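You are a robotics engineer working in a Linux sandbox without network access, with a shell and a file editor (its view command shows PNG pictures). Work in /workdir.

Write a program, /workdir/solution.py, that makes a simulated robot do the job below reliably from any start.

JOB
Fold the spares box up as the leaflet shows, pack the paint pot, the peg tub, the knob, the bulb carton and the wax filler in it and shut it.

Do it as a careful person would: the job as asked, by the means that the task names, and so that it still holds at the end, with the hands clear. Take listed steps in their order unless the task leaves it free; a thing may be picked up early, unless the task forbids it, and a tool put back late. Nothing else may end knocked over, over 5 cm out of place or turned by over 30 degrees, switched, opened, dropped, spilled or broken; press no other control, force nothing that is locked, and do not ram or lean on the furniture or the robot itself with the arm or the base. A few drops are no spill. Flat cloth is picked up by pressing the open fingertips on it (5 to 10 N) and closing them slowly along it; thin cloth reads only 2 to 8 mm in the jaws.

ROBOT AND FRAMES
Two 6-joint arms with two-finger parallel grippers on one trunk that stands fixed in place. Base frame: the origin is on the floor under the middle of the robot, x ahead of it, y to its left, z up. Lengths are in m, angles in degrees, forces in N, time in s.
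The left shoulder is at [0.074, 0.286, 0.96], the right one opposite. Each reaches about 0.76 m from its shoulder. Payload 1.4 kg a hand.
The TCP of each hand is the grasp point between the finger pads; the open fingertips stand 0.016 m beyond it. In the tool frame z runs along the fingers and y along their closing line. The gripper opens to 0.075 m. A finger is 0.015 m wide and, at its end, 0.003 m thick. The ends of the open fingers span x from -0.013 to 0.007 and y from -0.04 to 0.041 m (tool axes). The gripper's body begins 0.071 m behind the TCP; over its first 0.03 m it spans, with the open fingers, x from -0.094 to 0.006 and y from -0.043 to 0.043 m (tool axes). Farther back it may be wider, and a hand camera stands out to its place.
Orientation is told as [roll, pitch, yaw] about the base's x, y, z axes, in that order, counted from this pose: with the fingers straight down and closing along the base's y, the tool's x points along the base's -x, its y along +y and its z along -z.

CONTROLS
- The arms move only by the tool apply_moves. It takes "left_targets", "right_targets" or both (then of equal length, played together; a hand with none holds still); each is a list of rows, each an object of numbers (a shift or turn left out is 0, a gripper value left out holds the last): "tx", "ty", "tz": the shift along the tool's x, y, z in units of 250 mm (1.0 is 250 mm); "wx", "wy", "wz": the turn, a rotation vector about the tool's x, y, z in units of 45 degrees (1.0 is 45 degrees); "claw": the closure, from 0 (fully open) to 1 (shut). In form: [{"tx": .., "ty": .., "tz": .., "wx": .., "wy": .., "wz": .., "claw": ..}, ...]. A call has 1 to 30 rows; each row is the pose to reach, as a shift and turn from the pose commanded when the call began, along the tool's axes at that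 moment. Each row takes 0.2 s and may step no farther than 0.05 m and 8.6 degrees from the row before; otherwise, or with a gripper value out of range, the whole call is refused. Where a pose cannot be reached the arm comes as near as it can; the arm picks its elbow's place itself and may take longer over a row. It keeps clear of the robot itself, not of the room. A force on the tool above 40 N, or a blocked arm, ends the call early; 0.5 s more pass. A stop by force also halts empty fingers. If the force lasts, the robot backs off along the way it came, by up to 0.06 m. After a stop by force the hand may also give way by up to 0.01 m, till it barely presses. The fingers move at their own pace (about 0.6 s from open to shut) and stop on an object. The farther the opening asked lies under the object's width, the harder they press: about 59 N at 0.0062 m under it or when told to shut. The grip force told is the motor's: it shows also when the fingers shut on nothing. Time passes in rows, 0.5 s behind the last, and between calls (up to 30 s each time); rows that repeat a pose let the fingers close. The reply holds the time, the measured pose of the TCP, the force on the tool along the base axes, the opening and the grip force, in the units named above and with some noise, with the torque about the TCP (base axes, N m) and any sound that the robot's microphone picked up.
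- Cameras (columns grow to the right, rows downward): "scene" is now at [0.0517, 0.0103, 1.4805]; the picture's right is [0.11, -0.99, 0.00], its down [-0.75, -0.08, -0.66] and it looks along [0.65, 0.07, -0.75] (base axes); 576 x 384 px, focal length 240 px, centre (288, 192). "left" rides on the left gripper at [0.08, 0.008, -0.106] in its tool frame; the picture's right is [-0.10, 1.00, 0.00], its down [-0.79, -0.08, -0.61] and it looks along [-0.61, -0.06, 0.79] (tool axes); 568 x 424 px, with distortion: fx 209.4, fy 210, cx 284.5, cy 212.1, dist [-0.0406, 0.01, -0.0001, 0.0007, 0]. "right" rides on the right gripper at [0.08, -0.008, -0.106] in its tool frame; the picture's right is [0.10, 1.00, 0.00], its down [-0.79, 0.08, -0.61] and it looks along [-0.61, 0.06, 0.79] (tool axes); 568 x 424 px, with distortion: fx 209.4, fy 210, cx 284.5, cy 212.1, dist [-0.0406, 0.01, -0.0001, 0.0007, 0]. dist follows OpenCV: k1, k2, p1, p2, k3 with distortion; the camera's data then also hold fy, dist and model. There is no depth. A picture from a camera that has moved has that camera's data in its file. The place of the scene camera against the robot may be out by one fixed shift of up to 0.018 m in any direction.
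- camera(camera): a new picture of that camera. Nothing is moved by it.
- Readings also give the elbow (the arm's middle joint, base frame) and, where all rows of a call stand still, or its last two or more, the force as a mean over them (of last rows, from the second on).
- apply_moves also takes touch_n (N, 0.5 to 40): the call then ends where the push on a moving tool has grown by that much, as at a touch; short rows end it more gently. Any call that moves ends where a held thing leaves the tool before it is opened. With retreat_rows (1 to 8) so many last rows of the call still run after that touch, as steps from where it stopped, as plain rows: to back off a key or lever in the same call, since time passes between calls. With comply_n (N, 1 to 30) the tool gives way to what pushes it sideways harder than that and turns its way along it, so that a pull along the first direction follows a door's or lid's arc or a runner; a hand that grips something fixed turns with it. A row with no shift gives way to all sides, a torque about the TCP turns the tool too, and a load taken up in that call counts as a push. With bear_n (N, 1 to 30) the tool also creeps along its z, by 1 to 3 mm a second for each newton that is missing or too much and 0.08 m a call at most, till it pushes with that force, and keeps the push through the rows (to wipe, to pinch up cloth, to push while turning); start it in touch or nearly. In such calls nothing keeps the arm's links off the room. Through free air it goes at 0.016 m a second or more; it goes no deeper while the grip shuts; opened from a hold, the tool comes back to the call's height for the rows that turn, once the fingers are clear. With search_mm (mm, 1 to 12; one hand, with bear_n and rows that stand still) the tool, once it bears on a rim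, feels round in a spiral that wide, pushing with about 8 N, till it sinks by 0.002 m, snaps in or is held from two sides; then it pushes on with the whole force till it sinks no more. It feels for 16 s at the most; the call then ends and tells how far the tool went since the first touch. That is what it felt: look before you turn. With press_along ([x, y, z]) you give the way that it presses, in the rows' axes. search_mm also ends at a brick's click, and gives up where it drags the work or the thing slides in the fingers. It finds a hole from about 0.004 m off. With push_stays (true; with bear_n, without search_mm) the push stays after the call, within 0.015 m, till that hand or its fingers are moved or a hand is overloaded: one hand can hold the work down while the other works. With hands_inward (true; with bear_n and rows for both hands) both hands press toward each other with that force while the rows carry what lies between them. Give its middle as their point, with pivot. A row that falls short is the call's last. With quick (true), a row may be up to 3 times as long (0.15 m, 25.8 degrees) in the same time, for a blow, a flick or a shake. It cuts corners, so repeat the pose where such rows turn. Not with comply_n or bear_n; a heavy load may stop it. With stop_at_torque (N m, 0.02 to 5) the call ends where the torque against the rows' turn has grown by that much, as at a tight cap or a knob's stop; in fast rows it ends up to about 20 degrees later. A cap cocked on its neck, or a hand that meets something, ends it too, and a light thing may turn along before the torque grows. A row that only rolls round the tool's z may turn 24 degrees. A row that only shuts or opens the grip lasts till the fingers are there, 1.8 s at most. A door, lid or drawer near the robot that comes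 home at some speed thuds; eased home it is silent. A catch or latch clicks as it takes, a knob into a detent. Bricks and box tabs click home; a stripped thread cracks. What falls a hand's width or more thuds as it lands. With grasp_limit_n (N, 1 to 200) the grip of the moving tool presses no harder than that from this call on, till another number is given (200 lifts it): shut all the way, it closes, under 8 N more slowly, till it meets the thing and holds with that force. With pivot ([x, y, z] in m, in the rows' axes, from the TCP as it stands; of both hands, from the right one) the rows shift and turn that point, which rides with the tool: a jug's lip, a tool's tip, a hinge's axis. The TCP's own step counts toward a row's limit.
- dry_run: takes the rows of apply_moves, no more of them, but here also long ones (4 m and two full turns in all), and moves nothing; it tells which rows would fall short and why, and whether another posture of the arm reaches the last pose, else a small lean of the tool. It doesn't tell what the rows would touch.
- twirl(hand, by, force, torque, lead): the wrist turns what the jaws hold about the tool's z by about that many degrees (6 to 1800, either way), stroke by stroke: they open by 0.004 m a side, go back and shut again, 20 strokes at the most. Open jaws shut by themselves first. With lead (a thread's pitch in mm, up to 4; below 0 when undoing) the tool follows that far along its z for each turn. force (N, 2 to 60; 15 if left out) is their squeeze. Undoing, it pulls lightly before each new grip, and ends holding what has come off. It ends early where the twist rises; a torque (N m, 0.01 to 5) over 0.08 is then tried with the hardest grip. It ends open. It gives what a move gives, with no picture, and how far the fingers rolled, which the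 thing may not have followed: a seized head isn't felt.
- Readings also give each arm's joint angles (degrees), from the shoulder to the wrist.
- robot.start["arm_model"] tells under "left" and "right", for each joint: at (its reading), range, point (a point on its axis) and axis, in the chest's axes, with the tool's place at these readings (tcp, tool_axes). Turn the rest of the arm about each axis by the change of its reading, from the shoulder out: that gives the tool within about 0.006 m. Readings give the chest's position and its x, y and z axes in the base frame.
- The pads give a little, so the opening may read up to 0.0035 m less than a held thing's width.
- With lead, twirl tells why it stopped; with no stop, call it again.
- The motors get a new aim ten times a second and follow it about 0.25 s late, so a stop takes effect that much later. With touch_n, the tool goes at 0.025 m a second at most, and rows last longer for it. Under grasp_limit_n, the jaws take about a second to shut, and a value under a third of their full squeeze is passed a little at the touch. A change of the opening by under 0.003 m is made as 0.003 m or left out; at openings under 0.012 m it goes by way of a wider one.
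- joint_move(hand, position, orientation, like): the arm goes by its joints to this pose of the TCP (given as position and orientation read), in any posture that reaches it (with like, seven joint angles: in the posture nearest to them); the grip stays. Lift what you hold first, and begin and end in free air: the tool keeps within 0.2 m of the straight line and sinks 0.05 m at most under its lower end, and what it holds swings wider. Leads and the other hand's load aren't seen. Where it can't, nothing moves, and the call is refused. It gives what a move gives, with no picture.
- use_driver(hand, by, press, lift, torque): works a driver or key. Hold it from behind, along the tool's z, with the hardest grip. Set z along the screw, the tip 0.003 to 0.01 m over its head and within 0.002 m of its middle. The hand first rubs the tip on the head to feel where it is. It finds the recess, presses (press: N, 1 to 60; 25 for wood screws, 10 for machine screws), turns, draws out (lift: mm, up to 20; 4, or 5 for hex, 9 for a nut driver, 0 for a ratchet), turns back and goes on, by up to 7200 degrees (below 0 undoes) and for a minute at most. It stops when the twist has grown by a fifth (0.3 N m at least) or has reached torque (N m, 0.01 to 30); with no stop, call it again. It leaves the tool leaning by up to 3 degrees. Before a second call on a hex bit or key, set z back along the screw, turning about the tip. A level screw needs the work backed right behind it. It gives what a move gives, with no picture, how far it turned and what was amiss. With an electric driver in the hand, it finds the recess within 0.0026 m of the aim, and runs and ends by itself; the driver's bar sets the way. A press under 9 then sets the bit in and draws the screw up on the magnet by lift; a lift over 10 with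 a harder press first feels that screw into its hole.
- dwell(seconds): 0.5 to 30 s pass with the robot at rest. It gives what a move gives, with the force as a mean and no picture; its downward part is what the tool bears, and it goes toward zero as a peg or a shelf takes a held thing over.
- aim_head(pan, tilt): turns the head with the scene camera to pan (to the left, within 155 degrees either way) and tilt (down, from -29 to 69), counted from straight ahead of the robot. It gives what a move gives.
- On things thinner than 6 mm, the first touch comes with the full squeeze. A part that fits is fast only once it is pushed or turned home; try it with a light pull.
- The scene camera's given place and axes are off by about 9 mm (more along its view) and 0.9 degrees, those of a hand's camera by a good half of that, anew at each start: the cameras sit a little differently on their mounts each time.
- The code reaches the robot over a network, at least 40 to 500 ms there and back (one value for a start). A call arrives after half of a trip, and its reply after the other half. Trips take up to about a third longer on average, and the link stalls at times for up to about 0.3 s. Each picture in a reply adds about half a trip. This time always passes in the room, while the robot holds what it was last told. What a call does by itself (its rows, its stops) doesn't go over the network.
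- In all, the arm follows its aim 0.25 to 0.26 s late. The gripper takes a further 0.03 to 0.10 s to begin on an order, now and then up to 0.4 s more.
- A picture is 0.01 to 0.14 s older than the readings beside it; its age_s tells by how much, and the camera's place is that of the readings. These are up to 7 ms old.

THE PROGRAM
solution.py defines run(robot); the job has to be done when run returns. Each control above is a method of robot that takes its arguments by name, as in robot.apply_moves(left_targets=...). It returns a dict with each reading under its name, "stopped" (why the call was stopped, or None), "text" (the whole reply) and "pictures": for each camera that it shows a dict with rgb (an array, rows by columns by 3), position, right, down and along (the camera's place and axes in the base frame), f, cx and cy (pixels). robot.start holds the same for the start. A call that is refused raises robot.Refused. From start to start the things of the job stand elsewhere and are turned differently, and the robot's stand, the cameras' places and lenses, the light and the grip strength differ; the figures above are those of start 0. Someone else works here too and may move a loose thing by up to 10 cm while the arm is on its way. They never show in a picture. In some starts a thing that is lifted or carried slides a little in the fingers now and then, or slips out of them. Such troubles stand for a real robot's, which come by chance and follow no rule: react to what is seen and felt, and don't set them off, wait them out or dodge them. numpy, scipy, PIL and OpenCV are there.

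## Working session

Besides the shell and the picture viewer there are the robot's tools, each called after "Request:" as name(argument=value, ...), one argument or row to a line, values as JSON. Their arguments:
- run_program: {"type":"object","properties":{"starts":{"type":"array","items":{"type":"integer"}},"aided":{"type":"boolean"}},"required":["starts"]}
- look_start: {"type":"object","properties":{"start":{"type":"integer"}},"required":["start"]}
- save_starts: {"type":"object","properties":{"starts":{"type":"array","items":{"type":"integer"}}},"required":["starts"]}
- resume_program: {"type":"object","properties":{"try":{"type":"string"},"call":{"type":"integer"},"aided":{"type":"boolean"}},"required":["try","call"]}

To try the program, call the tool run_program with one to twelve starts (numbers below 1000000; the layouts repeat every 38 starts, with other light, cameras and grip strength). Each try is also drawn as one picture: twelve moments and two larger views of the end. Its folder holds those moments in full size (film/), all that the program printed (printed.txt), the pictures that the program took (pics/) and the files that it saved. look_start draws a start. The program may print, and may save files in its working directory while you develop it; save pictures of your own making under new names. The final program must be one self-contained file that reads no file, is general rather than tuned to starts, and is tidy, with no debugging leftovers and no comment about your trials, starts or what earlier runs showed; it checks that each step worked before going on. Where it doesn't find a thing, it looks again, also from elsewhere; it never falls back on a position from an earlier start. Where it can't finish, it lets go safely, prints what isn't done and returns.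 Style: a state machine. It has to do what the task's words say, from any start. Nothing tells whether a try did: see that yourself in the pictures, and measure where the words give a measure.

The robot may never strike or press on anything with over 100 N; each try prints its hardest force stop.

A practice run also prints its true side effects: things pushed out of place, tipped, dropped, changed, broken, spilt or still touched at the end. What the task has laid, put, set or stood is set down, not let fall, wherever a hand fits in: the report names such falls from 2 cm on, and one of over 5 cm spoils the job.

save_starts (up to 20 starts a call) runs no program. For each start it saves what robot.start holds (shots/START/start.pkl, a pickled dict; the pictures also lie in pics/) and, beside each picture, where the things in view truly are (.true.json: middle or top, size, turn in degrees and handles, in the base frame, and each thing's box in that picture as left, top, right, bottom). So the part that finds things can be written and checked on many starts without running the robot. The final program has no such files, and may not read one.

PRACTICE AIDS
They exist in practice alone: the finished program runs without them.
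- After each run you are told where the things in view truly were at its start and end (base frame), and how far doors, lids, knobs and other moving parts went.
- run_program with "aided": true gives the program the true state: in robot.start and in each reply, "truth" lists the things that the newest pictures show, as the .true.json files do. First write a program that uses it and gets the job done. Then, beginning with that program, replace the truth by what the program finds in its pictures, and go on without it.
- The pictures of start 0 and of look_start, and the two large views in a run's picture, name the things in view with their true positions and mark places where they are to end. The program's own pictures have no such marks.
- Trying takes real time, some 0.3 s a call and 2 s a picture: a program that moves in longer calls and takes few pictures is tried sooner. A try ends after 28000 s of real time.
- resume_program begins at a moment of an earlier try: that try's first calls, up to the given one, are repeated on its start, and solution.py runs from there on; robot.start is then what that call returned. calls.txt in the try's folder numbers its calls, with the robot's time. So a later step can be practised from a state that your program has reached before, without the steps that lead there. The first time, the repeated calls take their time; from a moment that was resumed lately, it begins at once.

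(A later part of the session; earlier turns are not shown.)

```bash
cd /workdir; cat src/1_geometry.py src/2_box.py
```

```text
"""Fold the spares box as the leaflet shows, pack the five spares in it and shut it.

Lengths are in metres and angles in degrees; a pose is a 4 x 4 matrix. There are three frames:
  work frame  the robot's base frame, lowered so that z = 0 is the table top
  box frame   the middle of the box's floor, x towards the lid, y towards its left side
  hand frame  the tool's axes, midway between the fingertips
"""
import collections
import itertools
from functools import partial

import cv2
import numpy as np
from numpy.linalg import inv, norm
from scipy.optimize import least_squares, minimize
from scipy.spatial.transform import Rotation

X, Y, Z = np.eye(3)
LEFT, RIGHT = 1, -1
DOWN = np.diag([-1.0, 1.0, -1.0, 1.0])  # a hand with its fingers straight down, closing along y
TABLE_GUESS = 0.74  # a common bench height; calibration measures the rest


class Setback(Exception):
    """A step did not go as it should. The hands let go and the job is looked at afresh."""


# ---------------------------------------------------------------------------------------------
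# Poses
# ---------------------------------------------------------------------------------------------

def shift(x=0.0, y=0.0, z=0.0):
    offset = np.stack(np.broadcast_arrays(x, y, z), -1)
    pose = np.tile(np.eye(4), offset.shape[:-1] + (1, 1))
    pose[..., :3, 3] = offset
    return pose


def turn(axis, degrees, about=(0.0, 0.0, 0.0)):
    angle = np.radians(degrees)[..., None, None]
    skew = np.cross(np.eye(3), axis)
    rotation = np.eye(3) + np.sin(angle) * skew + (1 - np.cos(angle)) * (skew @ skew)
    pose = np.tile(np.eye(4), np.shape(degrees) + (1, 1))
    pose[..., :3, :3] = rotation
    pose[..., :3, 3] = about - rotation @ about
    return pose


def placed(x, y, yaw):
    """A pose flat on the table."""
    return shift(x, y) @ turn(Z, yaw)


def place_of(pose):
    """The x, y and yaw of a pose that is flat on the table."""
    return np.array([pose[0, 3], pose[1, 3], np.degrees(np.arctan2(pose[1, 0], pose[0, 0]))])


def pose_from(vector):
    """A pose from a shift and a rotation vector in radians."""
    pose = shift(*vector[:3])
    pose[:3, :3] = Rotation.from_rotvec(vector[3:]).as_matrix()
    return pose


def vector_from(pose):
    return np.r_[pose[:3, 3], Rotation.from_matrix(pose[:3, :3]).as_rotvec()]


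def carry(pose, points):
    """Points given in a pose's frame, in the frame that the pose is given in."""
    return points @ np.swapaxes(pose[..., :3, :3], -1, -2) + pose[..., None, :3, 3]


def raised(pose, height):
    return shift(z=height) @ pose


def backed(pose, distance):
    """A hand pose drawn back along the fingers."""
    return pose @ shift(z=-distance)


def span(first, last, step=8.0):
    return np.linspace(first, last, int(np.ceil(abs(last - first) / step)) + 1)


def wrap(degrees, period=360.0):
    return (degrees + period / 2) % period - period / 2


def unit(vectors):
    return vectors / (norm(vectors, axis=-1, keepdims=True) + 1e-12)


def cos_sin(degrees):
    return np.cos(np.radians(degrees)), np.sin(np.radians(degrees))


# ---------------------------------------------------------------------------------------------
# The arms
# ---------------------------------------------------------------------------------------------

FULL_GAP = 0.075
TIP_FROM_TCP = shift(z=0.016)
UPPER_ARM, FOREARM, FOREARM_DROP, WRIST = 0.264, 0.245, 0.06, 0.074
TIP_FROM_WRIST = np.array([0.044, 0.0, 0.1823])
WRIST_TO_TOOL = np.array([[0, 0, 1, 0], [0, 1, 0, 0], [-1, 0, 0, 0], [0, 0, 0, 1.0]])
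JOINT_RANGE = np.array([[-148, -88, 2, -88, 2, -118], [173, 118, 175, 88, 178, 118.0]])
BEAM_FRONT, BEAM_TOP, FOOT_TOP = 0.177, 0.875 - TABLE_GUESS, 0.99 - TABLE_GUESS
JOINT_STIFFNESS = np.radians([80, 80, 80, 10, 10, 10])  # N m for each degree
METRES_PER_DEGREE = 0.0025  # weighs the room left in a joint against a clearance

# Balls (x, y, z, radius) in the hand frame: the gripper's body, the wrist and the camera.
HAND_BALLS = np.array([
    [-0.020, -0.022, -0.108, 0.028], [-0.020, 0.022, -0.108, 0.028],
    [-0.068, -0.022, -0.108, 0.028], [-0.068, 0.022, -0.108, 0.028],
    [-0.044, 0.0, -0.150, 0.035], [-0.044, 0.0, -0.195, 0.038],
    [0.040, 0.0, -0.130, 0.012], [0.085, 0.0, -0.128, 0.026]])
# One finger: x, distance outward from its pad, z, radius.
FINGER_BALLS = np.array([
    [-0.001, 0.001, -0.003, 0.004], [-0.005, 0.002, -0.015, 0.007], [0.0, 0.003, -0.032, 0.007],
    [-0.022, 0.004, -0.032, 0.009], [-0.002, 0.008, -0.058, 0.010], [-0.042, 0.008, -0.058, 0.012]])

# The errors of an arm's readings, with the mean and spread expected of each.
ERROR_MEAN = np.r_[[0] * 6, 0, 2, 2, 5, 5, 12, 0, 0, -0.0035, 0, -0.017, 0, [0] * 6]
ERROR_SPREAD = np.r_[[2.3] * 6,  # joint offsets
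                     0.1, 4, 4, 5, 6, 6,  # sag, in degrees for each metre of the hand's lever
                     [0.006] * 3, 0.01, 0.01, 0.001,  # the arm's foot
                     [0.005] * 3, [0.006] * 3]  # the camera's mount


def hand_balls(gap):
    fingers = [FINGER_BALLS * [1, way, 1, 1] + [0, way * gap / 2, 0, 0] for way in (1, -1)]
    return np.vstack(fingers + [HAND_BALLS])


class Arm:
    """Closed-form kinematics of one arm, and what lies between its readings and the truth."""

    def __init__(self, side):
        self.side = side
        self.name = 'left' if side == LEFT else 'right'
        self.foot = np.array([0.06, 0.3 * side, 0.96 - TABLE_GUESS])
        self.axes = np.array([-side * Z, Y, Y, Y, side * Z, -side * Z])
        self.set_errors(ERROR_MEAN, np.eye(4))

    def set_errors(self, errors, stand):
        self.offsets, self.sag = errors[:6], errors[6:12]
        self.stand = stand @ shift(*self.foot) @ pose_from(errors[12:18]) @ shift(*-self.foot)
        self.mount = pose_from(errors[18:])

    def links(self, joints):
        """The frames of the six joints, and that of the hand."""
        seats = (shift(*self.foot), shift(x=0.02), shift(z=UPPER_ARM),
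                 shift(FOREARM, 0, FOREARM_DROP), shift(x=WRIST), WRIST_TO_TOOL)
        angles = np.moveaxis(joints - np.array([0, 0, 90, 0, 90, 0]), -1, 0)
        frames, frame = [], np.eye(4)
        for seat, axis, angle in zip(seats, self.axes, angles):
            frame = frame @ seat @ turn(axis, angle)
            frames.append(frame)
        return frames + [frame @ shift(*TIP_FROM_WRIST)]

    def solve(self, pose):
        """The joint angles for a hand pose, and how far the arm is from full stretch."""
        wrist = pose[..., :3, 3] - pose[..., :3, :3] @ TIP_FROM_WRIST - self.foot
        ahead = unit(wrist * [1, 1, 0])
        across = np.cross(Z, ahead)
        tool_x, fingers = pose[..., :3, 0], pose[..., :3, 2]
        dip = np.arctan2(-fingers[..., 2], (fingers * ahead).sum(-1))
        swing = np.arcsin(np.clip((fingers * across).sum(-1), -1, 1))
        out = (wrist * ahead).sum(-1) - 0.02 - WRIST * np.cos(dip)
        up = wrist[..., 2] + WRIST * np.sin(dip)
        a, b, c = UPPER_ARM, np.hypot(FOREARM, FOREARM_DROP), np.hypot(out, up)
        at_shoulder = np.arccos(np.clip((a * a + c * c - b * b) / (2 * a * c), -1, 1))
        at_elbow = np.arccos(np.clip((a * a + b * b - c * c) / (2 * a * b), -1, 1))
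        shoulder = np.pi / 2 - np.arctan2(up, out) - at_shoulder
        elbow = np.pi / 2 + np.arctan2(FOREARM_DROP, FOREARM) - at_elbow
        unrolled = -ahead * np.sin(dip)[..., None] - Z * np.cos(dip)[..., None]
        roll = np.arctan2((tool_x * np.cross(fingers, unrolled)).sum(-1),
                          (tool_x * unrolled).sum(-1))
        joints = [-self.side * np.arctan2(ahead[..., 1], ahead[..., 0]), shoulder,
                  elbow + np.pi / 2, dip - shoulder - elbow, np.pi / 2 + self.side * swing,
                  -self.side * roll]
        return np.degrees(np.stack(joints, -1)), a + b - c

    def torques(self, joints, force, point=(0.0, 0.0, 0.0)):
        """The torques about the joints of a force at a point of the hand."""
        *frames, hand = self.links(joints)
        point = carry(hand, np.array([point]))[..., 0, :]
        return np.stack([(np.cross(frame[..., :3, :3] @ axis, point - frame[..., :3, 3]) * force).sum(-1)
                         for frame, axis in zip(frames, self.axes)], -1)

    def misreading(self, joints):
        """By how much the joints truly stand off these readings."""
        return self.offsets + self.sag * self.torques(joints, -Z, (-0.03, 0.0, -0.126))

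    def true_pose(self, joints):
        return self.stand @ self.links(joints + self.misreading(joints))[-1]

    def joints_for(self, pose):
        """The readings at which the hand truly is at a pose."""
        joints = self.solve(inv(self.stand) @ pose)[0]
        return joints - self.misreading(joints - self.offsets)

    def pushing(self, pose, force):
        """Where to aim the soft arm so that the fingertips stay at a pose and push with a force."""
        joints = self.joints_for(pose)
        return self.true_pose(joints + self.torques(joints, force) / JOINT_STIFFNESS)

    def reach(self, pose):
        """Rough readings for a pose, and the room that is left in the joints and in stretch."""
        joints, stretch = self.solve(inv(self.stand) @ pose)
        joints = joints - self.offsets
        to_stop = np.minimum(joints - JOINT_RANGE[0], JOINT_RANGE[1] - joints).min(-1)
        return joints, np.minimum(to_stop * METRES_PER_DEGREE, 1.5 * stretch)

    def balls(self, joints):
        """The middles and radii of balls that cover the hand and the forearm."""
        frames = self.links(joints)
        hand = np.vstack([[0.0, 0.0, -0.02, 0.02], HAND_BALLS])
        forearm = np.array([[0.0, 0, 0, 0.055], [0.08, 0, 0.055, 0.04], [0.16, 0, 0.06, 0.035],
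                            [FOREARM, 0, FOREARM_DROP, 0.04]])
        middles = [carry(frames[-1], hand[:, :3]), carry(frames[2], forearm[:, :3])]
        return np.concatenate(middles, -2), np.r_[hand[:, 3], forearm[:, 3]]


def trunk_clearance(middles, radii):
    """How far balls are from the beam that carries the arms and from the arms' feet."""
    x, y, z = np.moveaxis(middles, -1, 0)
    beam = np.hypot(np.maximum(x - BEAM_FRONT, 0), np.maximum(z - BEAM_TOP, 0))
    foot = np.hypot(np.maximum(np.hypot(x - 0.06, abs(y) - 0.3) - 0.075, 0),
                    np.maximum(z - FOOT_TOP, 0))
    return (np.minimum(beam, foot) - radii).min(-1)


def ball_clearance(middles, radii, other_middles, other_radii):
    apart = norm(middles[..., :, None, :] - other_middles[..., None, :, :], axis=-1)
    return (apart - radii[:, None] - other_radii).min((-1, -2))


# ---------------------------------------------------------------------------------------------
# The box: flat panels on creases
# ---------------------------------------------------------------------------------------------

CARD = 0.0028
SIDE_Y, EAR_X, WALL_X, LID_X, FLAP_X, WING_Y = 0.1065, 0.0731, 0.0766, 0.1237, 0.267, 0.1018
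WALL_HEIGHT = 0.0472
SIDE_NAME = {LEFT: 'left', RIGHT: 'right'}


def both_halves(half):
    return half + [(x, -y) for x, y in reversed(half)]


def blank_panels():
    """Rows of name, parent, a point on the crease, the crease's axis and the flat outline."""
    rows = [
        ('floor', None, (0, 0), Z, both_halves([(-WALL_X, SIDE_Y), (WALL_X, SIDE_Y)])),
        ('front wall', 'floor', (-WALL_X, 0), Y, both_halves([(-0.1236, 0.107), (-WALL_X, 0.107)])),
        ('wall top', 'front wall', (-0.1236, 0), Y,
         both_halves([(-0.1304, 0.1035), (-0.1236, 0.1035)])),
        ('inner wall', 'wall top', (-0.1304, 0), Y,
         both_halves([(-0.1765, 0.101), (-0.1304, 0.1035)])),
        ('back wall', 'floor', (WALL_X, 0), -Y, both_halves([(WALL_X, 0.107), (LID_X, 0.107)])),
        ('lid', 'back wall', (LID_X, 0), -Y, both_halves([(LID_X, WING_Y), (FLAP_X, WING_Y)])),
        ('lid flap', 'lid', (FLAP_X, 0), -Y, both_halves([(FLAP_X, 0.0965), (0.3056, 0.087)]))]
    for side, name in SIDE_NAME.items():
        for part, parent, (x, y), axis, outline in (
                ('side', 'floor', (0, SIDE_Y), side * X,
                 [(-EAR_X, SIDE_Y), (-EAR_X, 0.1537), (EAR_X, 0.1537), (EAR_X, SIDE_Y)]),
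                ('front ear', f'{name} side', (-EAR_X, 0), Y,
                 [(-0.134, 0.11), (-0.134, 0.142), (-0.1144, 0.1518), (-EAR_X, 0.1518),
                  (-EAR_X, 0.11)]),
                ('back ear', f'{name} side', (EAR_X, 0), -Y,
                 [(EAR_X, 0.11), (EAR_X, 0.1518), (0.1076, 0.1518), (0.126, 0.142), (0.126, 0.11)]),
                ('lid wing', 'lid', (0, WING_Y), side * X,
                 [(0.1283, WING_Y), (0.1326, 0.115), (0.144, 0.126), (0.171, 0.141),
                  (0.244, 0.141), (0.2594, WING_Y)])):
            outline = [(u, side * v) for u, v in outline][::side]
            rows.append((f'{name} {part}', parent, (x, side * y), axis, outline))
    return rows


class Blank:
    """The cut of the blank, with points along the panels' edges for matching to pictures."""

    def __init__(self):
        self.names, parents, points, axes, outlines = zip(*blank_panels())
        self.parents = [None if name is None else self.names.index(name) for name in parents]
        self.pivots = np.array([(x, y, CARD / 2) for x, y in points])
        self.axes = np.array(axes)
        self.carried_by = np.eye(len(self.names), dtype=bool)
        self.borders = np.tile([0.0, 0.0, -1.0], (len(self.names), 6, 1))
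        self.corners, edges = [], []
        for panel, outline in enumerate(outlines):
            if panel:
                self.carried_by[panel] |= self.carried_by[self.parents[panel]]
            corners = np.array([(x, y, CARD / 2) for x, y in outline])
            self.corners.append(corners)
            for k, (start, end) in enumerate(zip(corners, np.roll(corners, -1, 0))):
                outward = np.cross(Z, unit(end - start))
                self.borders[panel, k] = [*outward[:2], -outward @ start]
                count = int(norm(end - start) / 0.006)
                edges += [(panel, start + (end - start) * (i + 0.5) / count, outward)
                          for i in range(count)]
        self.edge_panels, self.edge_points, self.edge_outward = map(np.array, zip(*edges))

    def beyond(self, flat):
        """How far points (panels, points, 3), each in its panel's frame, are outside of it."""
        lines = self.borders
        return (flat[..., :2] @ np.swapaxes(lines[..., :2], 1, 2) + lines[:, None, :, 2]).max(-1)


BLANK = Blank()


class Box:
    """Where the box lies and how far each crease is folded."""

    def __init__(self, pose, angles=None):
        self.pose = pose
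        self.angles = dict.fromkeys(BLANK.names, 0.0) | (angles or {})

    def changed(self, angles=None, pose=None):
        return Box(self.pose if pose is None else pose, self.angles | (angles or {}))

    def frames(self):
        """For each panel, the pose that takes it from the flat blank to where it is."""
        frames = [self.pose]
        for panel, name in list(enumerate(BLANK.names))[1:]:
            fold = turn(BLANK.axes[panel], self.angles[name], BLANK.pivots[panel])
            frames.append(frames[BLANK.parents[panel]] @ fold)
        return np.array(frames)

    def frame(self, name):
        return self.frames()[BLANK.names.index(name)]

    def edges(self):
        """Points on the panels' edges, the way out of the panel there, and its normal."""
        frames = self.frames()[BLANK.edge_panels]
        points = carry(frames, BLANK.edge_points[:, None])[:, 0]
        outward = np.einsum('nij,nj->ni', frames[:, :3, :3], BLANK.edge_outward)
        return points, outward, frames[:, :3, 2]

    def clearance(self, middles, radii):
        """How far balls (..., balls, 3) are from the card."""
        flat = carry(inv(self.frames()), middles.reshape(-1, 3))
        apart = np.hypot(np.maximum(BLANK.beyond(flat), 0), flat[..., 2] - CARD / 2).min(0)
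        return (apart.reshape(middles.shape[:-1]) - radii - CARD / 2).min(-1)

    def first_hit(self, eye, points):
        """The panel that each ray from the eye through a point meets first (-1: none), and
        how far along the way to that point."""
        to_flat = inv(self.frames())
        origin = carry(to_flat, eye[None])
        rays = carry(to_flat, points) - origin
        along = (CARD / 2 - origin[..., 2]) / (rays[..., 2] + 1e-12)
        inside = BLANK.beyond(origin + rays * along[..., None]) < CARD / 2
        along = np.where(inside & (along > 0), along, np.inf)
        nearest = along.min(0)
        return np.where(np.isfinite(nearest), along.argmin(0), -1), nearest
```

```bash
cd /workdir; cat src/3_vision.py src/3b_spares.py
```

```text
# ---------------------------------------------------------------------------------------------
# Seeing the box
# ---------------------------------------------------------------------------------------------

CARD_WARMTH = 0.1  # log(green / blue) of card above that of the table, in light or shade
EDGE_WIDTH = 3  # pixels on each side of an edge that are compared


def sample(image, pixels):
    pixels = pixels.astype(np.float32).reshape(len(pixels), -1, 2)
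    return cv2.remap(image, pixels, None, cv2.INTER_LINEAR, borderMode=cv2.BORDER_REPLICATE)


class Picture:
    """One picture, with its camera's pose in the work frame."""

    def __init__(self, data, pose, joints=None):
        self.pose, self.joints = pose, joints
        self.focal = np.array([data['f'], data.get('fy', data['f'])])
        self.centre = np.array([data['cx'], data['cy']])
        self.distortion = data.get('dist', [0.0] * 5)
        self.rgb = cv2.GaussianBlur(data['rgb'].astype(np.float32), (0, 0), 0.7)
        red, green, blue = np.moveaxis(np.log(self.rgb + 4), -1, 0)
        self.warmth, self.redness, self.light = green - blue, red - green, (red + green + blue) / 3
        self.colours = self.cardness = self.hidden = None

    def project(self, points, pose=None):
        local = carry(inv(self.pose if pose is None else pose), points)
        x, y = np.moveaxis(local[..., :2] / np.maximum(local[..., 2:], 1e-3), -1, 0)
        k1, k2, p1, p2, k3 = self.distortion
        r = np.minimum(x * x + y * y, 4)
        scale = 1 + r * (k1 + r * (k2 + r * k3))
        bent = np.stack([x * scale + 2 * p1 * x * y + p2 * (r + 2 * x * x),
                         y * scale + p1 * (r + 2 * y * y) + 2 * p2 * x * y], -1)
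        return self.centre + self.focal * bent

    def shows(self, pixels, border=4):
        return ((pixels > border) & (pixels < np.array(self.light.shape[::-1]) - border)).all(-1)

    def card_colours(self, blank):
        """The warmth, brightness and redness of the card, taken from the flat blank."""
        middle = np.array(list(itertools.product(span(-0.12, 0.26, 0.01), span(-0.08, 0.08, 0.01), [0])))
        pixels = self.project(carry(blank.pose, middle))
        pixels = pixels[self.shows(pixels)]
        values = np.array([sample(image, pixels) for image in (self.warmth, self.light, self.redness)])
        return np.median(values[:, values[1] > np.percentile(values[1], 80) - 0.3], 1)

    def set_colours(self, colours):
        """Tell card from table, and mask what is neither (mostly the robot)."""
        self.colours = colours
        cardness = (self.warmth - colours[0]) / CARD_WARMTH + 1
        shade = colours[1] - cv2.blur(self.light, (3, 3))
        other = (cardness < -0.75) | (shade > 1.3) | (shade > 0.85) & (cardness < 0.4)
        self.cardness = np.clip(cardness, 0, 1).astype(np.float32)
        self.hidden = cv2.dilate(other.astype(np.float32), np.ones((5, 5)))
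        return self

    def expected_edges(self, box, pose):
        """The edges of the box that should show: card against table, or lit against shaded."""
        points, outward, normals = box.edges()
        eye = pose[:3, 3]
        distance = norm(points - eye, axis=1)
        sight = (points - eye) / distance[:, None]
        across = unit(np.cross(sight, np.cross(outward, normals)))
        across *= np.sign((across * outward).sum(1) + 1e-9)[:, None]
        corners = points + normals * np.sign((across * normals).sum(1))[:, None] * CARD / 2
        step = (CARD + 1.5 * distance / self.focal[0])[:, None]
        behind = box.first_hit(eye, corners + across * step)[0]
        visible = (1 - box.first_hit(eye, points)[1]) * distance < 0.006
        faces = box.frames()[behind, :3, 2]
        lit = (-np.sign((normals * sight).sum(1)) * normals[:, 2]
               + np.sign((faces * sight).sum(1)) * faces[:, 2])
        over_beam = points + (eye - points) * np.clip(BEAM_TOP / eye[2], 0, 1)
        visible &= np.minimum(points[:, 0], over_beam[:, 0]) > BEAM_FRONT + 0.025
        outline = behind < 0
        points = np.where(outline[:, None], corners, points)
        keep = (visible & (outline | (abs(lit) > 0.35)) & self.shows(self.project(points, pose))
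                & (sight @ pose[:3, 2] > 0.3))
        return (points[keep], np.cross(outward, normals)[keep], across[keep],
                np.where(outline, 0, np.sign(lit))[keep], BLANK.edge_panels[keep])

    def match(self, box, pose, reach):
        """Look for the expected edges within so many metres of where they should be."""
        points, tangents, across, shading, panels = self.expected_edges(box, pose)
        if not len(points):
            return None
        pixels = self.project(points, pose)
        slopes = np.stack([self.project(points + 1e-4 * axis, pose) - pixels
                           for axis in (X, Y, Z)], -1) / 1e-4
        normals = unit(np.einsum('nij,nj->ni', slopes, tangents))[:, ::-1] * [1, -1]
        normals *= np.sign(np.einsum('ni,nij,nj->n', normals, slopes, across))[:, None]
        slopes = np.einsum('ni,nij->nj', normals, slopes)
        window = np.clip(reach * norm(slopes, axis=1), 1.5, 30)
        half = int(window.max()) + 2
        steps = np.arange(-half - EDGE_WIDTH, half + EDGE_WIDTH + 1)
        lines = pixels[:, None] + normals[:, None] * steps[:, None]
        values = np.where(shading[:, None] == 0, sample(self.cardness, lines),
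                          shading[:, None] * sample(self.light, lines) / 0.3).astype(np.float32)
        kernel = np.r_[[1.0] * EDGE_WIDTH, 0, [-1.0] * EDGE_WIDTH][None] / EDGE_WIDTH
        inner = slice(EDGE_WIDTH, -EDGE_WIDTH)
        hidden = cv2.filter2D(sample(self.hidden, lines), -1, abs(kernel))[:, inner] > 0.01
        response = cv2.filter2D(values, -1, kernel)[:, inner]
        before, peak, after = response[:, :-2], response[:, 1:-1], response[:, 2:]
        found = np.where((peak >= before) & (peak >= after) & ~hidden[:, 1:-1],
                         np.clip(peak, 0, 1), 0)
        offsets = (np.arange(1 - half, half)
                   + 0.5 * (before - after) / np.minimum(before - 2 * peak + after, -1e-6))
        worth = found * np.exp(-0.5 * (np.clip(offsets, -99, 99) / window[:, None]) ** 2)
        best = np.arange(len(points)), worth.argmax(1)
        return dict(points=points, panels=panels, slopes=slopes, window=window,
                    offsets=offsets[best], found=(found[best] > 0.45) & (worth[best] > 0.05),
                    worth=worth[best], open=~hidden[:, half], outline=shading == 0)


def edge_jacobians(box, eye, match):
    """How the matched edges move in the picture with the box's place, the creases and the camera."""
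    points, slopes = match['points'], match['slopes']
    frames = box.frames()
    axes = np.einsum('pij,pj->pi', frames[:, :3, :3], BLANK.axes)
    pivots = carry(frames, BLANK.pivots[:, None])[:, 0]
    turns = (np.cross(axes, points[:, None] - pivots) * slopes[:, None]).sum(-1)
    of_box = np.c_[slopes[:, :2], np.radians(turns) * BLANK.carried_by[match['panels']]]
    return of_box, -np.c_[slopes, np.cross(points - eye, slopes)]


def nudged(pose, vector):
    """A camera's pose after a small shift and a small turn about its own place."""
    return shift(*pose[:3, 3]) @ pose_from(vector) @ shift(*-pose[:3, 3]) @ pose


def fit_box(box, pictures, box_slack, camera_slacks, reaches):
    """Fit the box's place and creases, and each camera's pose, to the edges in the pictures.

    The slacks say how far each may be off: x, y, yaw and the creases; each camera's shift and turn.
    Returns the box, the cameras' poses and the information that the edges gave on all of these.
    """
    size = len(box_slack)
    prior = np.diag(np.r_[box_slack, np.repeat(camera_slacks, 3)] ** -2.0)
    change, information = np.zeros(len(prior)), np.zeros_like(prior)

    def state():
        angles = {name: box.angles[name] + by for name, by in zip(BLANK.names[1:], change[3:])}
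        poses = [nudged(picture.pose, by) for picture, by in zip(pictures, change[size:].reshape(-1, 6))]
        return Box(placed(*place_of(box.pose) + change[:3]), angles), poses

    for reach in reaches:
        now, poses = state()
        rows, offsets, spreads = [np.zeros((0, len(prior)))], [[]], [[]]
        for k, (picture, pose) in enumerate(zip(pictures, poses)):
            match = picture.match(now, pose, reach)
            if match is None:
                continue
            row = np.zeros((len(match['points']), len(prior)))
            row[:, :size], row[:, size + 6 * k:size + 6 * k + 6] = edge_jacobians(now, pose[:3, 3], match)
            found = match['found']
            rows.append(row[found])
            offsets.append(match['offsets'][found])
            spreads.append(np.maximum(match['window'] / 4, np.where(match['outline'], 0.7, 1.0))[found])
        rows, offsets, spreads = map(np.concatenate, (rows, offsets, spreads))
        step = np.zeros(len(prior))
        for _ in range(6):
            weights = 0.5 / (spreads ** 2 + (offsets - rows @ step) ** 2)
            information = rows.T @ (rows * weights[:, None])
            step = np.linalg.solve(information + prior, rows.T @ (weights * offsets) - prior @ change)
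        change += step
    return *state(), information


def agreement(box, pictures, poses, reach=0.002):
    """For each panel, how many of its edge points are borne out, and how many should be."""
    tally = np.zeros((2, len(BLANK.names)))
    for picture, pose in zip(pictures, poses):
        match = picture.match(box, pose, reach)
        if match is not None:
            seen = match['open']
            tally += [np.bincount(match['panels'][seen], counts[seen], len(BLANK.names))
                      for counts in (np.minimum(match['worth'] / 0.7, 1), np.ones(len(seen)))]
    return tally


# ---------------------------------------------------------------------------------------------
# The table and what stands on it
# ---------------------------------------------------------------------------------------------

CELL = 0.005
MAP_CORNER = np.array([0.0, -0.7])
MAP_POINTS = np.stack(np.meshgrid(np.arange(0, 1.0, CELL), np.arange(-0.7, 0.8, CELL), [0.0],
                                  indexing='ij'), -1)[:, :, 0]
WORK_AREA = (abs(MAP_POINTS[..., 0] - 0.45) < 0.25) & (abs(MAP_POINTS[..., 1]) < 0.42)
BOARD_HEIGHT = 0.012


def from_above(picture, image, height=0.0):
    """An image of this picture as a map of the plane at that height."""
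    return sample(image, picture.project(MAP_POINTS + height * Z))


def distance_to(mask):
    return cv2.distanceTransform((~mask).astype(np.uint8), cv2.DIST_L2, 5) * CELL


def opened(mask, size):
    disc = cv2.getStructuringElement(cv2.MORPH_ELLIPSE, (size, size))
    return cv2.morphologyEx(mask.astype(np.uint8), cv2.MORPH_OPEN, disc) > 0


def largest_part(mask):
    count, labels, stats, _ = cv2.connectedComponentsWithStats(mask.astype(np.uint8))
    return labels == 1 + stats[1:, 4].argmax() if count > 1 else mask


def hull_of(mask):
    filled = np.zeros(mask.shape, np.uint8)
    if mask.any():
        cv2.fillConvexPoly(filled, cv2.convexHull(cv2.findNonZero(mask.astype(np.uint8))), 1)
    return filled > 0


def search_box(picture, box, ignore):
    """Where on the table the outline of the box, folded as it is, suits the scene picture best."""
    card = from_above(picture, picture.cardness) * ~ignore
    eye, middle, size = picture.pose[:3, 3], box.pose[:2, 3], 80
    found = []
    for yaw in range(-180, 180, 4):
        shape = np.zeros((2 * size + 1, 2 * size + 1), np.uint8)
        for frame, corners in zip(box.changed(pose=placed(*middle, yaw)).frames(), BLANK.corners):
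            corners = carry(frame, corners)
            on_table = eye[:2] + (corners - eye)[:, :2] * eye[2] / (eye[2] - corners[:, 2:])
            cv2.fillPoly(shape, [np.int32((on_table - middle)[:, ::-1] / CELL + size + 0.5)], 1)
        shape = shape.astype(np.float32)
        scores = cv2.filter2D(card, -1, 1.1 * shape - cv2.GaussianBlur(shape, (0, 0), 3))
        best = np.where(WORK_AREA, scores, -np.inf).argmax()
        found.append((scores.flat[best], *MAP_POINTS.reshape(-1, 3)[best, :2], yaw))
    return box.changed(pose=placed(*max(found)[1:]))


def search_blank(picture):
    """The flat blank in a first scene picture, whose colours are set on the way."""
    warmth, redness, light = (from_above(picture, image)
                              for image in (picture.warmth, picture.redness, picture.light))
    bright = WORK_AREA & (light > np.percentile(light[WORK_AREA], 75) - 0.2)
    card = bright & (warmth > np.percentile(warmth[bright], 70))
    picture.set_colours([np.median(image[card]) for image in (warmth, light, redness)])
    board = (redness > picture.colours[2] + 0.04) | (light < picture.colours[1] - 0.3)
    blank = search_box(picture, Box(placed(0.4, 0.0, 0.0)), board)
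    picture.set_colours(picture.card_colours(blank))
    return blank


class Room:
    """Maps of the table top, the board and the things that stand tall on the table."""

    def __init__(self, picture, blank):
        cardness = (from_above(picture, picture.warmth) - picture.colours[0]) / CARD_WARMTH + 1
        light = from_above(picture, picture.light) - picture.colours[1]
        card = distance_to(blank.clearance(MAP_POINTS[:, :, None], np.zeros(1)) < 0.002) < 0.012
        in_view = picture.shows(picture.project(MAP_POINTS)) & (MAP_POINTS[..., 0] > 0.22)
        wood = (abs(cardness) < 0.55) & (light > -0.55)
        free = largest_part(opened((wood | card) & in_view, 5))
        top = hull_of(opened(free & wood, 5))
        white = (cardness < -0.6) & (light > -0.15) & (distance_to(top) < 0.15)
        count, labels = cv2.connectedComponents(opened(top & ~free, 5).astype(np.uint8))
        brown = np.bincount(labels.ravel(), ((cardness > 0.3) * 1.0 - white).ravel(), count)
        self.board = hull_of(labels == 1 + brown[1:].argmax()) if count > 1 else labels > 0
        tall = opened((top & ~free | white) & in_view & (distance_to(self.board) > 0.03), 7)
        first_row = in_view.any(1).argmax()
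        top[:first_row] = top[first_row + 1]
        self.to_board, self.to_tall = distance_to(self.board), distance_to(tall)
        self.on_table = distance_to(~top) - distance_to(top)
        self.spares = np.zeros((0, 3))

    @staticmethod
    def read(chart, points):
        cells = np.int32((points[..., :2] - MAP_CORNER) / CELL + 0.5)
        return chart[np.clip(cells[..., 0], 0, chart.shape[0] - 1),
                     np.clip(cells[..., 1], 0, chart.shape[1] - 1)]

    def clearance(self, middles, radii):
        """How far balls (..., balls, 3) are from the board, the spares and what stands tall."""
        board = np.maximum(self.read(self.to_board, middles), middles[..., 2] - BOARD_HEIGHT)
        apart = (np.minimum(board, self.read(self.to_tall, middles)) - radii).min(-1)
        if len(self.spares):
            to_spares = ball_clearance(middles, radii, self.spares, np.full(len(self.spares), 0.032))
            apart = np.minimum(apart, to_spares)
        return apart


# ---------------------------------------------------------------------------------------------
# Seeing the spares
# ---------------------------------------------------------------------------------------------

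def lathed(*rings):
    """Points on rings (radius, height) about the z axis."""
    return np.array([(radius * cos, radius * sin, height) for radius, height in rings
                     for cos, sin in map(cos_sin, range(0, 360, 20))])


def cuboid(length, width, height):
    return np.array(list(itertools.product((-1, 1), repeat=3))) * [length, width, height] / 2


# For each spare: points on its hull, the grip that it stands, and the borders of its colour.
# A border (a, b, c) asks for a * redness + b * warmth > c, both counted from the card's.
SPARES = {
    'paint pot': (lathed((0.018, -0.018), (0.018, 0.018)), 25, [(0, -1, 0.38), (-1, 0, 0.2)]),
    'peg tub': (lathed((0.021, -0.0135), (0.021, 0.0135)), 20,
                [(1, 1, 0.15), (1, -0.2, 0.03), (-0.6, 1, -0.08)]),
    'knob': (lathed((0.008, -0.014), (0.015, 0.003), (0.015, 0.008), (0.008, 0.014)), 25,
             [(-1.3, 1, 0.06), (1, 0.4, -0.22)]),
    'bulb carton': (cuboid(0.052, 0.034, 0.032), 10, [(-1, -0.2, 0.25), (0.3, 1, -0.36)]),
    'wax filler': (cuboid(0.068, 0.022, 0.02), 12, [(1, -1, 0.27), (1, 0, 0.0)])}
WOOD_COLOURS = [(0.07, -0.02), (-0.04, -0.11), (0.01, -0.07), (0.0, 0.0)]  # redness, warmth


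def spare_evidence(picture, name):
    """For each pixel: 1 where it has the spare's colour, down to -1 where it shows wood or card."""
    red, warm = picture.redness - picture.colours[2], picture.warmth - picture.colours[0]
    inside = np.min([(a * red + b * warm - c) / np.hypot(a, b) for a, b, c in SPARES[name][2]], 0)
    to_wood = np.min([np.hypot(red - r, warm - w) for r, w in WOOD_COLOURS], 0)
    own = np.clip(0.5 + inside / 0.04, 0, 1)
    lit = np.clip((picture.light - picture.colours[1] + 1.6) / 0.4, 0, 1)
    other = np.clip(to_wood / 0.05 - 1.6, -1, 0) * (picture.light < picture.colours[1] + 0.12)
    return (own * (0.3 + 0.7 * lit) + (1 - own) * (other * lit - 0.1)).astype(np.float32)


def silhouette_sum(picture, row_sums, points):
    """The sum of an image over the outline of a convex body, from the sums along its rows."""
    pixels = picture.project(points).astype(np.float32)
    corners = cv2.convexHull(pixels)[:, 0]
    sides = np.roll(corners, -1, 0) - corners
    along = corners[:, None] + sides[:, None] * (np.arange(8)[:, None] + 0.5) / 8 - [0.5, 0]
    return sample(row_sums, along).mean(1) @ sides[:, 1]


def fit_spare(name, pictures, near, within, floor):
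    """A spare's pose, sought near a place, and the share of its outline that has its colour."""
    hull = SPARES[name][0]
    height = floor - hull[:, 2].min()
    evidence = [spare_evidence(picture, name) for picture in pictures]
    chart = sum(from_above(picture, np.maximum(image, 0), height + 0.006)
                * picture.shows(picture.project(MAP_POINTS))
                for picture, image in zip(pictures, evidence))
    chart = cv2.GaussianBlur(chart, (0, 0), 2) * (norm(MAP_POINTS[..., :2] - near[:2], axis=-1) < within)
    x, y, _ = MAP_POINTS.reshape(-1, 3)[chart.argmax()]
    sums = [np.cumsum(image, 1) for image in evidence]
    counts = np.cumsum(np.ones((2, 2000), np.float32), 1)
    areas = [silhouette_sum(picture, counts, hull + [x, y, height]) for picture in pictures]
    weights = np.sqrt(np.abs(areas))

    def misfit(place):
        points = carry(raised(placed(*place), height), hull)
        shares = [silhouette_sum(picture, row_sums, points) / area
                  for picture, row_sums, area in zip(pictures, sums, areas)]
        return -np.average(shares, weights=weights)

    start = min(([x, y, yaw] for yaw in range(0, 180, 15)), key=misfit)
    simplex = start + np.vstack([np.zeros(3), np.diag([0.005, 0.005, 10])])
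    best = minimize(misfit, start, method='Nelder-Mead',
                    options=dict(initial_simplex=simplex, xatol=0.3, fatol=2e-4))
    return raised(placed(*best.x), height), -best.fun
```

```bash
cd /workdir; cat src/4_rig.py src/5_plan.py
```

```text
# ---------------------------------------------------------------------------------------------
# The robot: moves and pictures in the work frame
# ---------------------------------------------------------------------------------------------

ROW_TURN = 7.5
HEAD = dict(pan=0, tilt=62)
OPEN_TIPS = np.array([[0.005, -0.0395, -0.001], [0.005, 0.0395, -0.001]])


def told_pose(data):
    """The pose that a picture's own data give for its camera."""
    pose = shift(*np.subtract(data['position'], TABLE_GUESS * Z))
    axes = np.array([data['right'], data['down'], data['along']]).T
    pose[:3, :3] = Rotation.from_matrix(axes).as_matrix()
    return pose


def between(start, end, fraction):
    change = vector_from(inv(start) @ end)
    return start @ pose_from(change * fraction)


def rows_needed(start, end, step):
    change = vector_from(inv(start) @ end)
    return max(1, int(np.ceil(max(norm(change[:3]) / step, np.degrees(norm(change[3:])) / ROW_TURN))))


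class Rig:
    """Moves the hands to where they should truly be, and takes pictures with true poses."""

    def __init__(self, robot):
        self.robot = robot
        self.reading = robot.start
        self.arms = {side: Arm(side) for side in (LEFT, RIGHT)}
        self.commanded = {side: self.read_pose(side) for side in self.arms}
        self.camera_seats = {side: inv(self.read_pose(side)) @ told_pose(robot.start['pictures'][arm.name])
                             for side, arm in self.arms.items()}
        self.scene_error = np.eye(4)
        self.colours = {}
        self.sounds = ''

    def read_pose(self, side):
        name = self.arms[side].name
        attitude = np.eye(4)
        attitude[:3, :3] = Rotation.from_euler('xyz', self.reading[f'{name}_orientation'], True).as_matrix()
        place = np.subtract(self.reading[f'{name}_position'], TABLE_GUESS * Z)
        return shift(*place) @ attitude @ DOWN @ TIP_FROM_TCP

    def joints(self, side):
        return self.arms[side].solve(self.read_pose(side))[0]

    def pose(self, side):
        return self.arms[side].true_pose(self.joints(side))

    def aim(self, side):
        """Where the hand has been told to be; it lies beyond whatever the hand presses on."""
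        arm = self.arms[side]
        return arm.true_pose(arm.solve(self.commanded[side])[0])

    def gap(self, side):
        return self.reading[f'{self.arms[side].name}_finger_gap']

    def grip_force(self, side):
        return self.reading[f'{self.arms[side].name}_grip_force']

    def resync(self, side, share=1.0):
        """Take the measured pose for the commanded one, where that is no longer known."""
        self.commanded[side] = between(self.commanded[side], self.read_pose(side), share)

    def send(self, side, poses, gap=None, **options):
        """Play poses, given as readings, as rows. Returns why they were stopped, if they were."""
        for first in range(0, len(poses), 30):
            origin = inv(self.commanded[side] @ inv(TIP_FROM_TCP))
            rows = []
            for pose in poses[first:first + 30]:
                change = vector_from(origin @ pose @ inv(TIP_FROM_TCP)) / np.repeat([0.25, np.pi / 4], 3)
                rows.append(dict(zip(('tx', 'ty', 'tz', 'wx', 'wy', 'wz'), change.tolist())))
                if gap is not None:
                    rows[-1]['claw'] = float(np.clip(1 - gap / FULL_GAP, 0, 1))
            try:
                self.reading = self.robot.apply_moves(**{f'{self.arms[side].name}_targets': rows}, **options)
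            except self.robot.Refused as refusal:
                raise Setback(f'a move was refused: {refusal}') from None
            self.commanded[side] = poses[first:first + 30][-1]
            self.sounds += self.reading['text'].partition('heard:')[2].partition('\n')[0]
            stopped = self.reading['stopped'] or ('out of reach' in self.reading['text'] and 'out of reach')
            if stopped:
                self.resync(side)
                return stopped
        return None

    def move(self, side, poses, gap=None, step=0.02, **options):
        """Move the fingertips through these poses along straight lines."""
        arm, dense, last = self.arms[side], [], self.aim(side)
        for pose in poses:
            count = rows_needed(last, pose, step)
            dense += [between(last, pose, (k + 1) / count) for k in range(count)]
            last = pose
        dense = np.array(dense)
        if arm.reach(dense)[1].min() < -0.004:
            raise Setback(f'the {arm.name} hand cannot reach')
        stopped = self.send(side, arm.links(arm.joints_for(dense))[-1], gap, **options)
        if stopped and not ('held thing' in stopped and gap is not None):
            raise Setback(f'the {arm.name} hand was stopped: {stopped}')
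        if stopped:  # the robot takes card that yields between moving jaws for a lost load
            self.move(side, poses[-1:], gap, step, **options)

    def swing(self, side, route, gap=None):
        """Move through a list of joint angles, evenly in the joints."""
        arm, dense = self.arms[side], []
        for start, end in zip([arm.solve(self.commanded[side])[0]] + route[:-1], route):
            fine = arm.links(np.linspace(start, end, 11))[-1]
            changes = np.array([vector_from(change) for change in inv(fine[:-1]) @ fine[1:]])
            count = 10 * max(norm(changes[:, :3], axis=1).max() / 0.04,
                             np.degrees(norm(changes[:, 3:], axis=1).max()) / ROW_TURN)
            dense += list(np.linspace(start, end, int(count) + 2)[1:])
        stopped = self.send(side, arm.links(np.array(dense + dense[-1:]))[-1], gap)
        if stopped:
            raise Setback(f'the {arm.name} arm was stopped: {stopped}')
        self.resync(side, 0.3)

    def jaws(self, side, gap, force=200):
        self.send(side, [self.commanded[side]], gap, grasp_limit_n=force)
        return self.gap(side)

    def wait(self, seconds):
        self.reading = self.robot.dwell(seconds=seconds)

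    def camera_pose(self, side, joints):
        arm = self.arms[side]
        return arm.true_pose(joints) @ self.camera_seats[side] @ arm.mount

    def picture(self, side=None):
        """A picture from a hand's camera, or from the scene camera."""
        name = self.arms[side].name if side else 'scene'
        data = self.robot.camera(camera=name)['pictures'][name]
        if side:
            joints = self.arms[side].solve(told_pose(data) @ inv(self.camera_seats[side]))[0]
            picture = Picture(data, self.camera_pose(side, joints), joints)
        else:
            picture = Picture(data, told_pose(data) @ self.scene_error)
        return picture.set_colours(self.colours[side]) if side in self.colours else picture


# ---------------------------------------------------------------------------------------------
# Calibration: the flat blank serves as the target
# ---------------------------------------------------------------------------------------------

FIXED_CREASES = [1e-3] * (len(BLANK.names) - 1)


def sight_blank(picture, blank):
    """The camera's pose as the flat blank shows it, and a weight matrix for it; or None."""
    told = picture.pose
    for x, y in itertools.product((0, 0.035, -0.035), repeat=2):
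        picture.pose = shift(x, y) @ told
        picture.set_colours(picture.card_colours(blank))
        _, poses, information = fit_box(blank, [picture], np.r_[1e-6, 1e-6, 1e-4, FIXED_CREASES],
                                        [(0.03, 0.08)], (0.04, 0.04, 0.03, 0.02, 0.01, 0.005, 0.003, 0.003))
        found, expected = agreement(blank, [picture], poses).sum(1)
        if found > max(70, 0.8 * expected):
            spread = inv(information[-6:, -6:]) + np.diag(np.repeat([0.0006, 0.002], 3) ** 2)
            return poses[0], np.linalg.cholesky(inv(spread)).T
    picture.pose = told
    return None


def fingertip_pixels(pictures):
    """Where a hand's open fingertips show: they alone stay dark in all of its pictures."""
    brightness = np.percentile([picture.rgb.mean(2) for picture in pictures], 80, axis=0)
    column, row = np.int32(pictures[0].centre) - [0, 62]
    tips = []
    for left in (column - 95, column):
        patch = cv2.resize(brightness[row:row + 100, left:left + 95].astype(np.float32), None,
                           fx=4, fy=4, interpolation=cv2.INTER_CUBIC)
        dark = patch < (np.percentile(patch[-120:], 10) + np.median(patch[:200])) / 2
        rows, columns = np.nonzero(largest_part(dark))
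        end = rows < rows.min() + 10
        tips.append([left + (columns[end].mean() + 0.5) / 4 - 0.5, row + rows.min() / 4 - 0.5])
    return np.array(tips)


def calibrate(rig, sightings, fingertips):
    """Set the arms' errors from sightings (side, picture, pose, weights) and fingertip pixels."""
    def misfit(x):
        stand = pose_from(np.r_[x[:3] * 0.02, 0, 0, x[3] * 0.02])
        misfits = [x]
        for (side, arm), errors in zip(rig.arms.items(), x[4:].reshape(2, -1)):
            arm.set_errors(ERROR_MEAN + ERROR_SPREAD * errors, stand)
            own = [sighting[1:] for sighting in sightings if sighting[0] == side]
            if not own:
                continue
            pictures, seen, weights = zip(*own)
            seen, told = np.array(seen), rig.camera_pose(side, np.array([p.joints for p in pictures]))
            turns = Rotation.from_matrix(seen[:, :3, :3] @ inv(told[:, :3, :3])).as_rotvec()
            misfits.append(np.einsum('nij,nj->ni', weights, np.c_[(seen - told)[:, :3, 3], turns]).ravel())
            if side in fingertips:
                pixels = pictures[0].project(OPEN_TIPS, rig.camera_seats[side] @ arm.mount)
                misfits.append((pixels - fingertips[side]).ravel() / 0.7)
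        return np.concatenate(misfits)

    best = least_squares(misfit, np.zeros(4 + 2 * len(ERROR_MEAN)), loss='soft_l1', f_scale=3,
                         ftol=1e-4).x
    return misfit(best)[len(best):]


# ---------------------------------------------------------------------------------------------
# Planning: where the box has to lie for a step, and how the arms get to their poses
# ---------------------------------------------------------------------------------------------

AMPLE, ENOUGH, SCANT = 0.028, 0.012, 0.002  # room to spare
PLACES = np.array(list(itertools.product(np.arange(0.27, 0.53, 0.0125), np.arange(-0.16, 0.27, 0.015),
                                         np.arange(-42, 103, 6.0))))


def leaning(side, lean=0.0, pitch=0.0, yaw=0.0):
    """A hand that leans out to one side, its fingers pitched forward, turned about their line."""
    return turn(X, -side * lean) @ turn(Y, -pitch) @ turn(Z, yaw) @ DOWN


def parked_pose(side):
    """Out of the scene camera's view of the table."""
    return shift(0.275, 0.455 * side, 0.315) @ turn(Z, 35 * side) @ leaning(side, pitch=35)


def watching_pose(side):
    """Out of the way, with the hand's camera on the place where the box is worked on."""
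    return shift(0.36, 0.03 + 0.27 * side, 0.27) @ turn(Z, -60 * side) @ leaning(side, pitch=25)


def distance_between(places, place):
    change = places - place
    return np.hypot(change[..., 0], change[..., 1]) + 0.003 * abs(change[..., 2])


class Rehearsal:
    """Takes the place of a Performer to note the poses that a step needs, in the box frame."""

    def __init__(self, box):
        self.box = box.changed(pose=np.eye(4))
        self.shapes = [self.box]
        self.hands = {}
        self.moments = []

    def angle(self, name):
        return self.box.angles[name]

    def expect(self, angles):
        self.box = self.box.changed(angles)

    def move(self, side, poses, gap=None, step=None):
        self.moments += [(side, pose, self.hands.get(-side)) for pose in (poses[:-1:3] + poses[-1:])]
        self.hands[side] = poses[-1]

    def reach(self, side, pose, gap):
        self.move(side, [pose])

    def leave(self, side):
        self.hands.pop(side, None)

    def tip(self, side):
        return self.hands[side][:3, 3]

    def table_offset(self, side, pose):
        return 0.0

    def jaws(self, side, gap, force=None):
        return gap

    def heard(self, sound):
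        return True

    def pinch(self, side, gap):
        return True

    def lever(self, side, path, stride, most):
        self.move(side, path[::4] + path[-1:])

    def press(self, side, pose, force=None):
        self.move(side, [pose])

    def _pass(self, *arguments, **options):
        """What happens without a change of pose needs no rehearsal."""

    look = wait = grip = _pass
    sink = press


class Planner:
    def __init__(self, rig, room):
        self.arms, self.camera_seats, self.room = rig.arms, rig.camera_seats, room

    def box_room(self, box, poses):
        """How much room the box has, folded as it is, at each of these poses."""
        points = carry(poses, box.changed(pose=np.eye(4)).edges()[0][::4])
        floor = carry(poses, BLANK.corners[0])
        on_table = np.minimum(Room.read(self.room.on_table, points).min(-1) + 0.075,
                              Room.read(self.room.on_table, floor).min(-1) + 0.015)
        return np.minimum(on_table, self.room.clearance(points, np.zeros(points.shape[-2])))

    def arm_room(self, side, poses, other_poses):
        """How much room an arm has at each of these poses, beside the other arm at its own."""
        joints, room = self.arms[side].reach(poses)
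        balls = self.arms[side].balls(joints)
        other_balls = self.arms[-side].balls(self.arms[-side].reach(other_poses)[0])
        hand = hand_balls(0.05)
        return np.min([room, trunk_clearance(*balls) - 0.004, ball_clearance(*balls, *other_balls),
                       self.room.clearance(carry(poses, hand[:, :3]), hand[:, 3])], 0)

    def step_room(self, moments, poses, room, least):
        """The least room during a step, for the box at each pose; exact only above `least`."""
        room = np.minimum(room, AMPLE)
        for thorough in (False, True):
            for side, hand, other in moments:
                alive = np.flatnonzero(room > least)
                if not len(alive):
                    return room
                if thorough:
                    beside = watching_pose(-side) if other is None else poses[alive] @ other
                    found = self.arm_room(side, poses[alive] @ hand, beside)
                else:
                    found = self.arms[side].reach(poses[alive] @ hand)[1]
                room[alive] = np.minimum(room[alive], found)
        return room

    def choose(self, step, styles, box, places):
        """The best of these places and styles for a step: its room, the place and the style."""
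        poses = placed(*places.T)
        free = self.box_room(box, poses)
        effort = 0.012 * distance_between(places, place_of(box.pose))
        best = (-0.02, -0.02, places[0], None)
        for ranks in sorted(itertools.product(*(range(len(ways)) for ways in styles.values())), key=sum):
            style = {name: ways[rank] for (name, ways), rank in zip(styles.items(), ranks)}
            rehearsal = Rehearsal(box)
            step(rehearsal, **style)
            cost = effort + 0.0012 * sum(ranks)
            room = self.step_room(rehearsal.moments, poses, free, best[0] + cost)
            k = (room - cost).argmax()
            if room[k] - cost[k] > best[0]:
                best = (room[k] - cost[k], room[k], places[k], style)
        return best[1:]

    def calibration_views(self, side, blank, count=8):
        """Hand poses, as unlike as may be, from which the hand's camera sees most of the blank."""
        arm = self.arms[side]
        x, y, z, lean, pitch, yaw = np.random.default_rng(0).uniform(
            [0.25, -0.15, 0.09, -50, -10, -100], [0.52, 0.28, 0.22, 50, 45, 100], (6000, 6)).T
        poses = np.concatenate([[raised(watching_pose(side), 0.0), shift(0.36, 0.15 * side, 0.28) @ leaning(side, pitch=25)],
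                                shift(x, y, z) @ leaning(side, lean, pitch, yaw)])
        marks = carry(blank.pose, np.array(list(itertools.product((-0.17, -0.07, 0.07, 0.26), (-0.12, 0.12), [0]))))
        right, down, along = np.moveaxis(carry(inv(poses @ self.camera_seats[side]), marks), -1, 0)
        seen = ((abs(right) < 1.25 * along) & (abs(down) < 0.95 * along)).sum(-1)
        good = ((seen >= 7) & (self.arm_room(side, poses, parked_pose(-side)) > 0.035)
                & (carry(poses, HAND_BALLS[:, :3])[..., 2].min(-1) > 0.11))
        good[:2] = True
        poses = poses[good]
        joints, chosen = arm.reach(poses)[0], [1, 0]
        apart = norm((joints[:, None] - joints) * [1.5, 1.5, 1.5, 1, 1, 0.7], axis=-1)
        while len(chosen) < count:
            chosen.append(apart[chosen].min(0).argmax())
        tour = [chosen.pop(0)]
        while chosen:
            tour.append(chosen.pop(apart[tour[-1], chosen].argmin()))
        return poses[tour]

    @staticmethod
    def places_for(box):
        """The places that the box can be slid to: it takes a standing wall to turn it."""
        if wall_holds(box):
            return PLACES
        return PLACES[PLACES[:, 2] == 0] + [0, 0, place_of(box.pose)[2]]

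    def slide_path(self, box, goal):
        """Places that lead the box to the goal without touching anything on the table."""
        start, vias = place_of(box.pose), self.places_for(box)
        needed = min(ENOUGH, self.box_room(box, placed(*np.array([start, goal]).T)).min()) - 0.004
        vias = vias[self.box_room(box, placed(*vias.T)) > needed]
        vias = vias[np.argsort(distance_between(vias, start) + distance_between(vias, goal))]
        for via in [(start + goal) / 2, *vias[::1 + len(vias) // 1500]]:
            path = np.vstack([np.linspace(start, via, 9)[:-1], np.linspace(via, goal, 9)])
            if self.box_room(box, placed(*path.T)).min() > needed:
                return path
        raise Setback('there is no free way to slide the box')

    def slide_hold(self, box, path):
        """The hand and its hold that lead the box farthest along a path, and that part of the path."""
        holds = wall_holds(box) or [(shift(x, y, CARD) @ leaning(LEFT, 0, pitch), None) for x, y, pitch in
                                    itertools.product((0.02, 0.07), (0.0, -0.05, 0.05), (10, 25))]
        local, hand, options = box.changed(pose=np.eye(4)), hand_balls(0.04)[-len(HAND_BALLS):], []
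        for side, (rank, (hold, reads)) in itertools.product((LEFT, RIGHT), enumerate(holds)):
            if local.clearance(carry(hold, hand[:, :3]), hand[:, 3]) > 0.012:
                poses = placed(*path.T) @ hold
                room = self.arm_room(side, np.stack([poses, backed(poses, 0.06)]), watching_pose(-side))
                room = np.minimum.accumulate(room.min(0))
                count = int((room > SCANT).sum())
                options.append((count, min(room[count - 1], AMPLE) - 1e-4 * rank, side, hold, reads))
        count, _, side, hold, reads = max(options, key=lambda option: option[:2])
        if count < 3:
            raise Setback('no hand can slide the box')
        return side, hold, reads, path[:count]

    def route(self, side, start, goal, other_joints, box, load=np.zeros((0, 4))):
        """Joint angles that lead an arm from start to goal, clear of everything."""
        arm = self.arms[side]
        other = self.arms[-side].balls(other_joints)
        hand = np.vstack([hand_balls(FULL_GAP), load])

        def room(joints):
            balls = arm.balls(joints)
            middles = carry(arm.true_pose(joints), hand[:, :3])
            return np.min([trunk_clearance(*balls), ball_clearance(*balls, *other),
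                           self.room.clearance(middles, hand[:, 3]), box.clearance(middles, hand[:, 3]),
                           (middles[..., 2] - hand[:, 3]).min(-1)], 0)

        def via(pose):
            return np.clip(arm.reach(pose)[0], JOINT_RANGE[0] + 4, JOINT_RANGE[1] - 4)

        ends = [[[]] + [[via(shift(x, 0, z) @ arm.true_pose(end))]
                        for x, z in ((0, 0.05), (0, 0.11), (0.04, 0.17))] for end in (start, goal)]
        middles = [[], [via(raised(watching_pose(side), 0.04))]]
        routes = [first + middle + last + [goal]
                  for first, middle, last in itertools.product(ends[0], middles, ends[1])]
        routes.sort(key=lambda route: abs(np.diff([start] + route, axis=0))[:, :5].sum())
        at_ends, rated = room(np.array([start, goal])), []
        for route in routes:
            joints = np.vstack([np.linspace(a, b, 14) for a, b in zip([start] + route, route)])
            places = arm.links(joints)[-1][:, :3, 3]
            from_ends = norm(places - places[[0, -1], None], axis=-1)
            wanted = np.minimum((at_ends[:, None] - 0.003 + 0.1 * from_ends).min(0), 0.025)
            rated.append((room(joints) - wanted).min())
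            if rated[-1] >= 0:
                break
        return routes[int(np.argmax(rated))]
```

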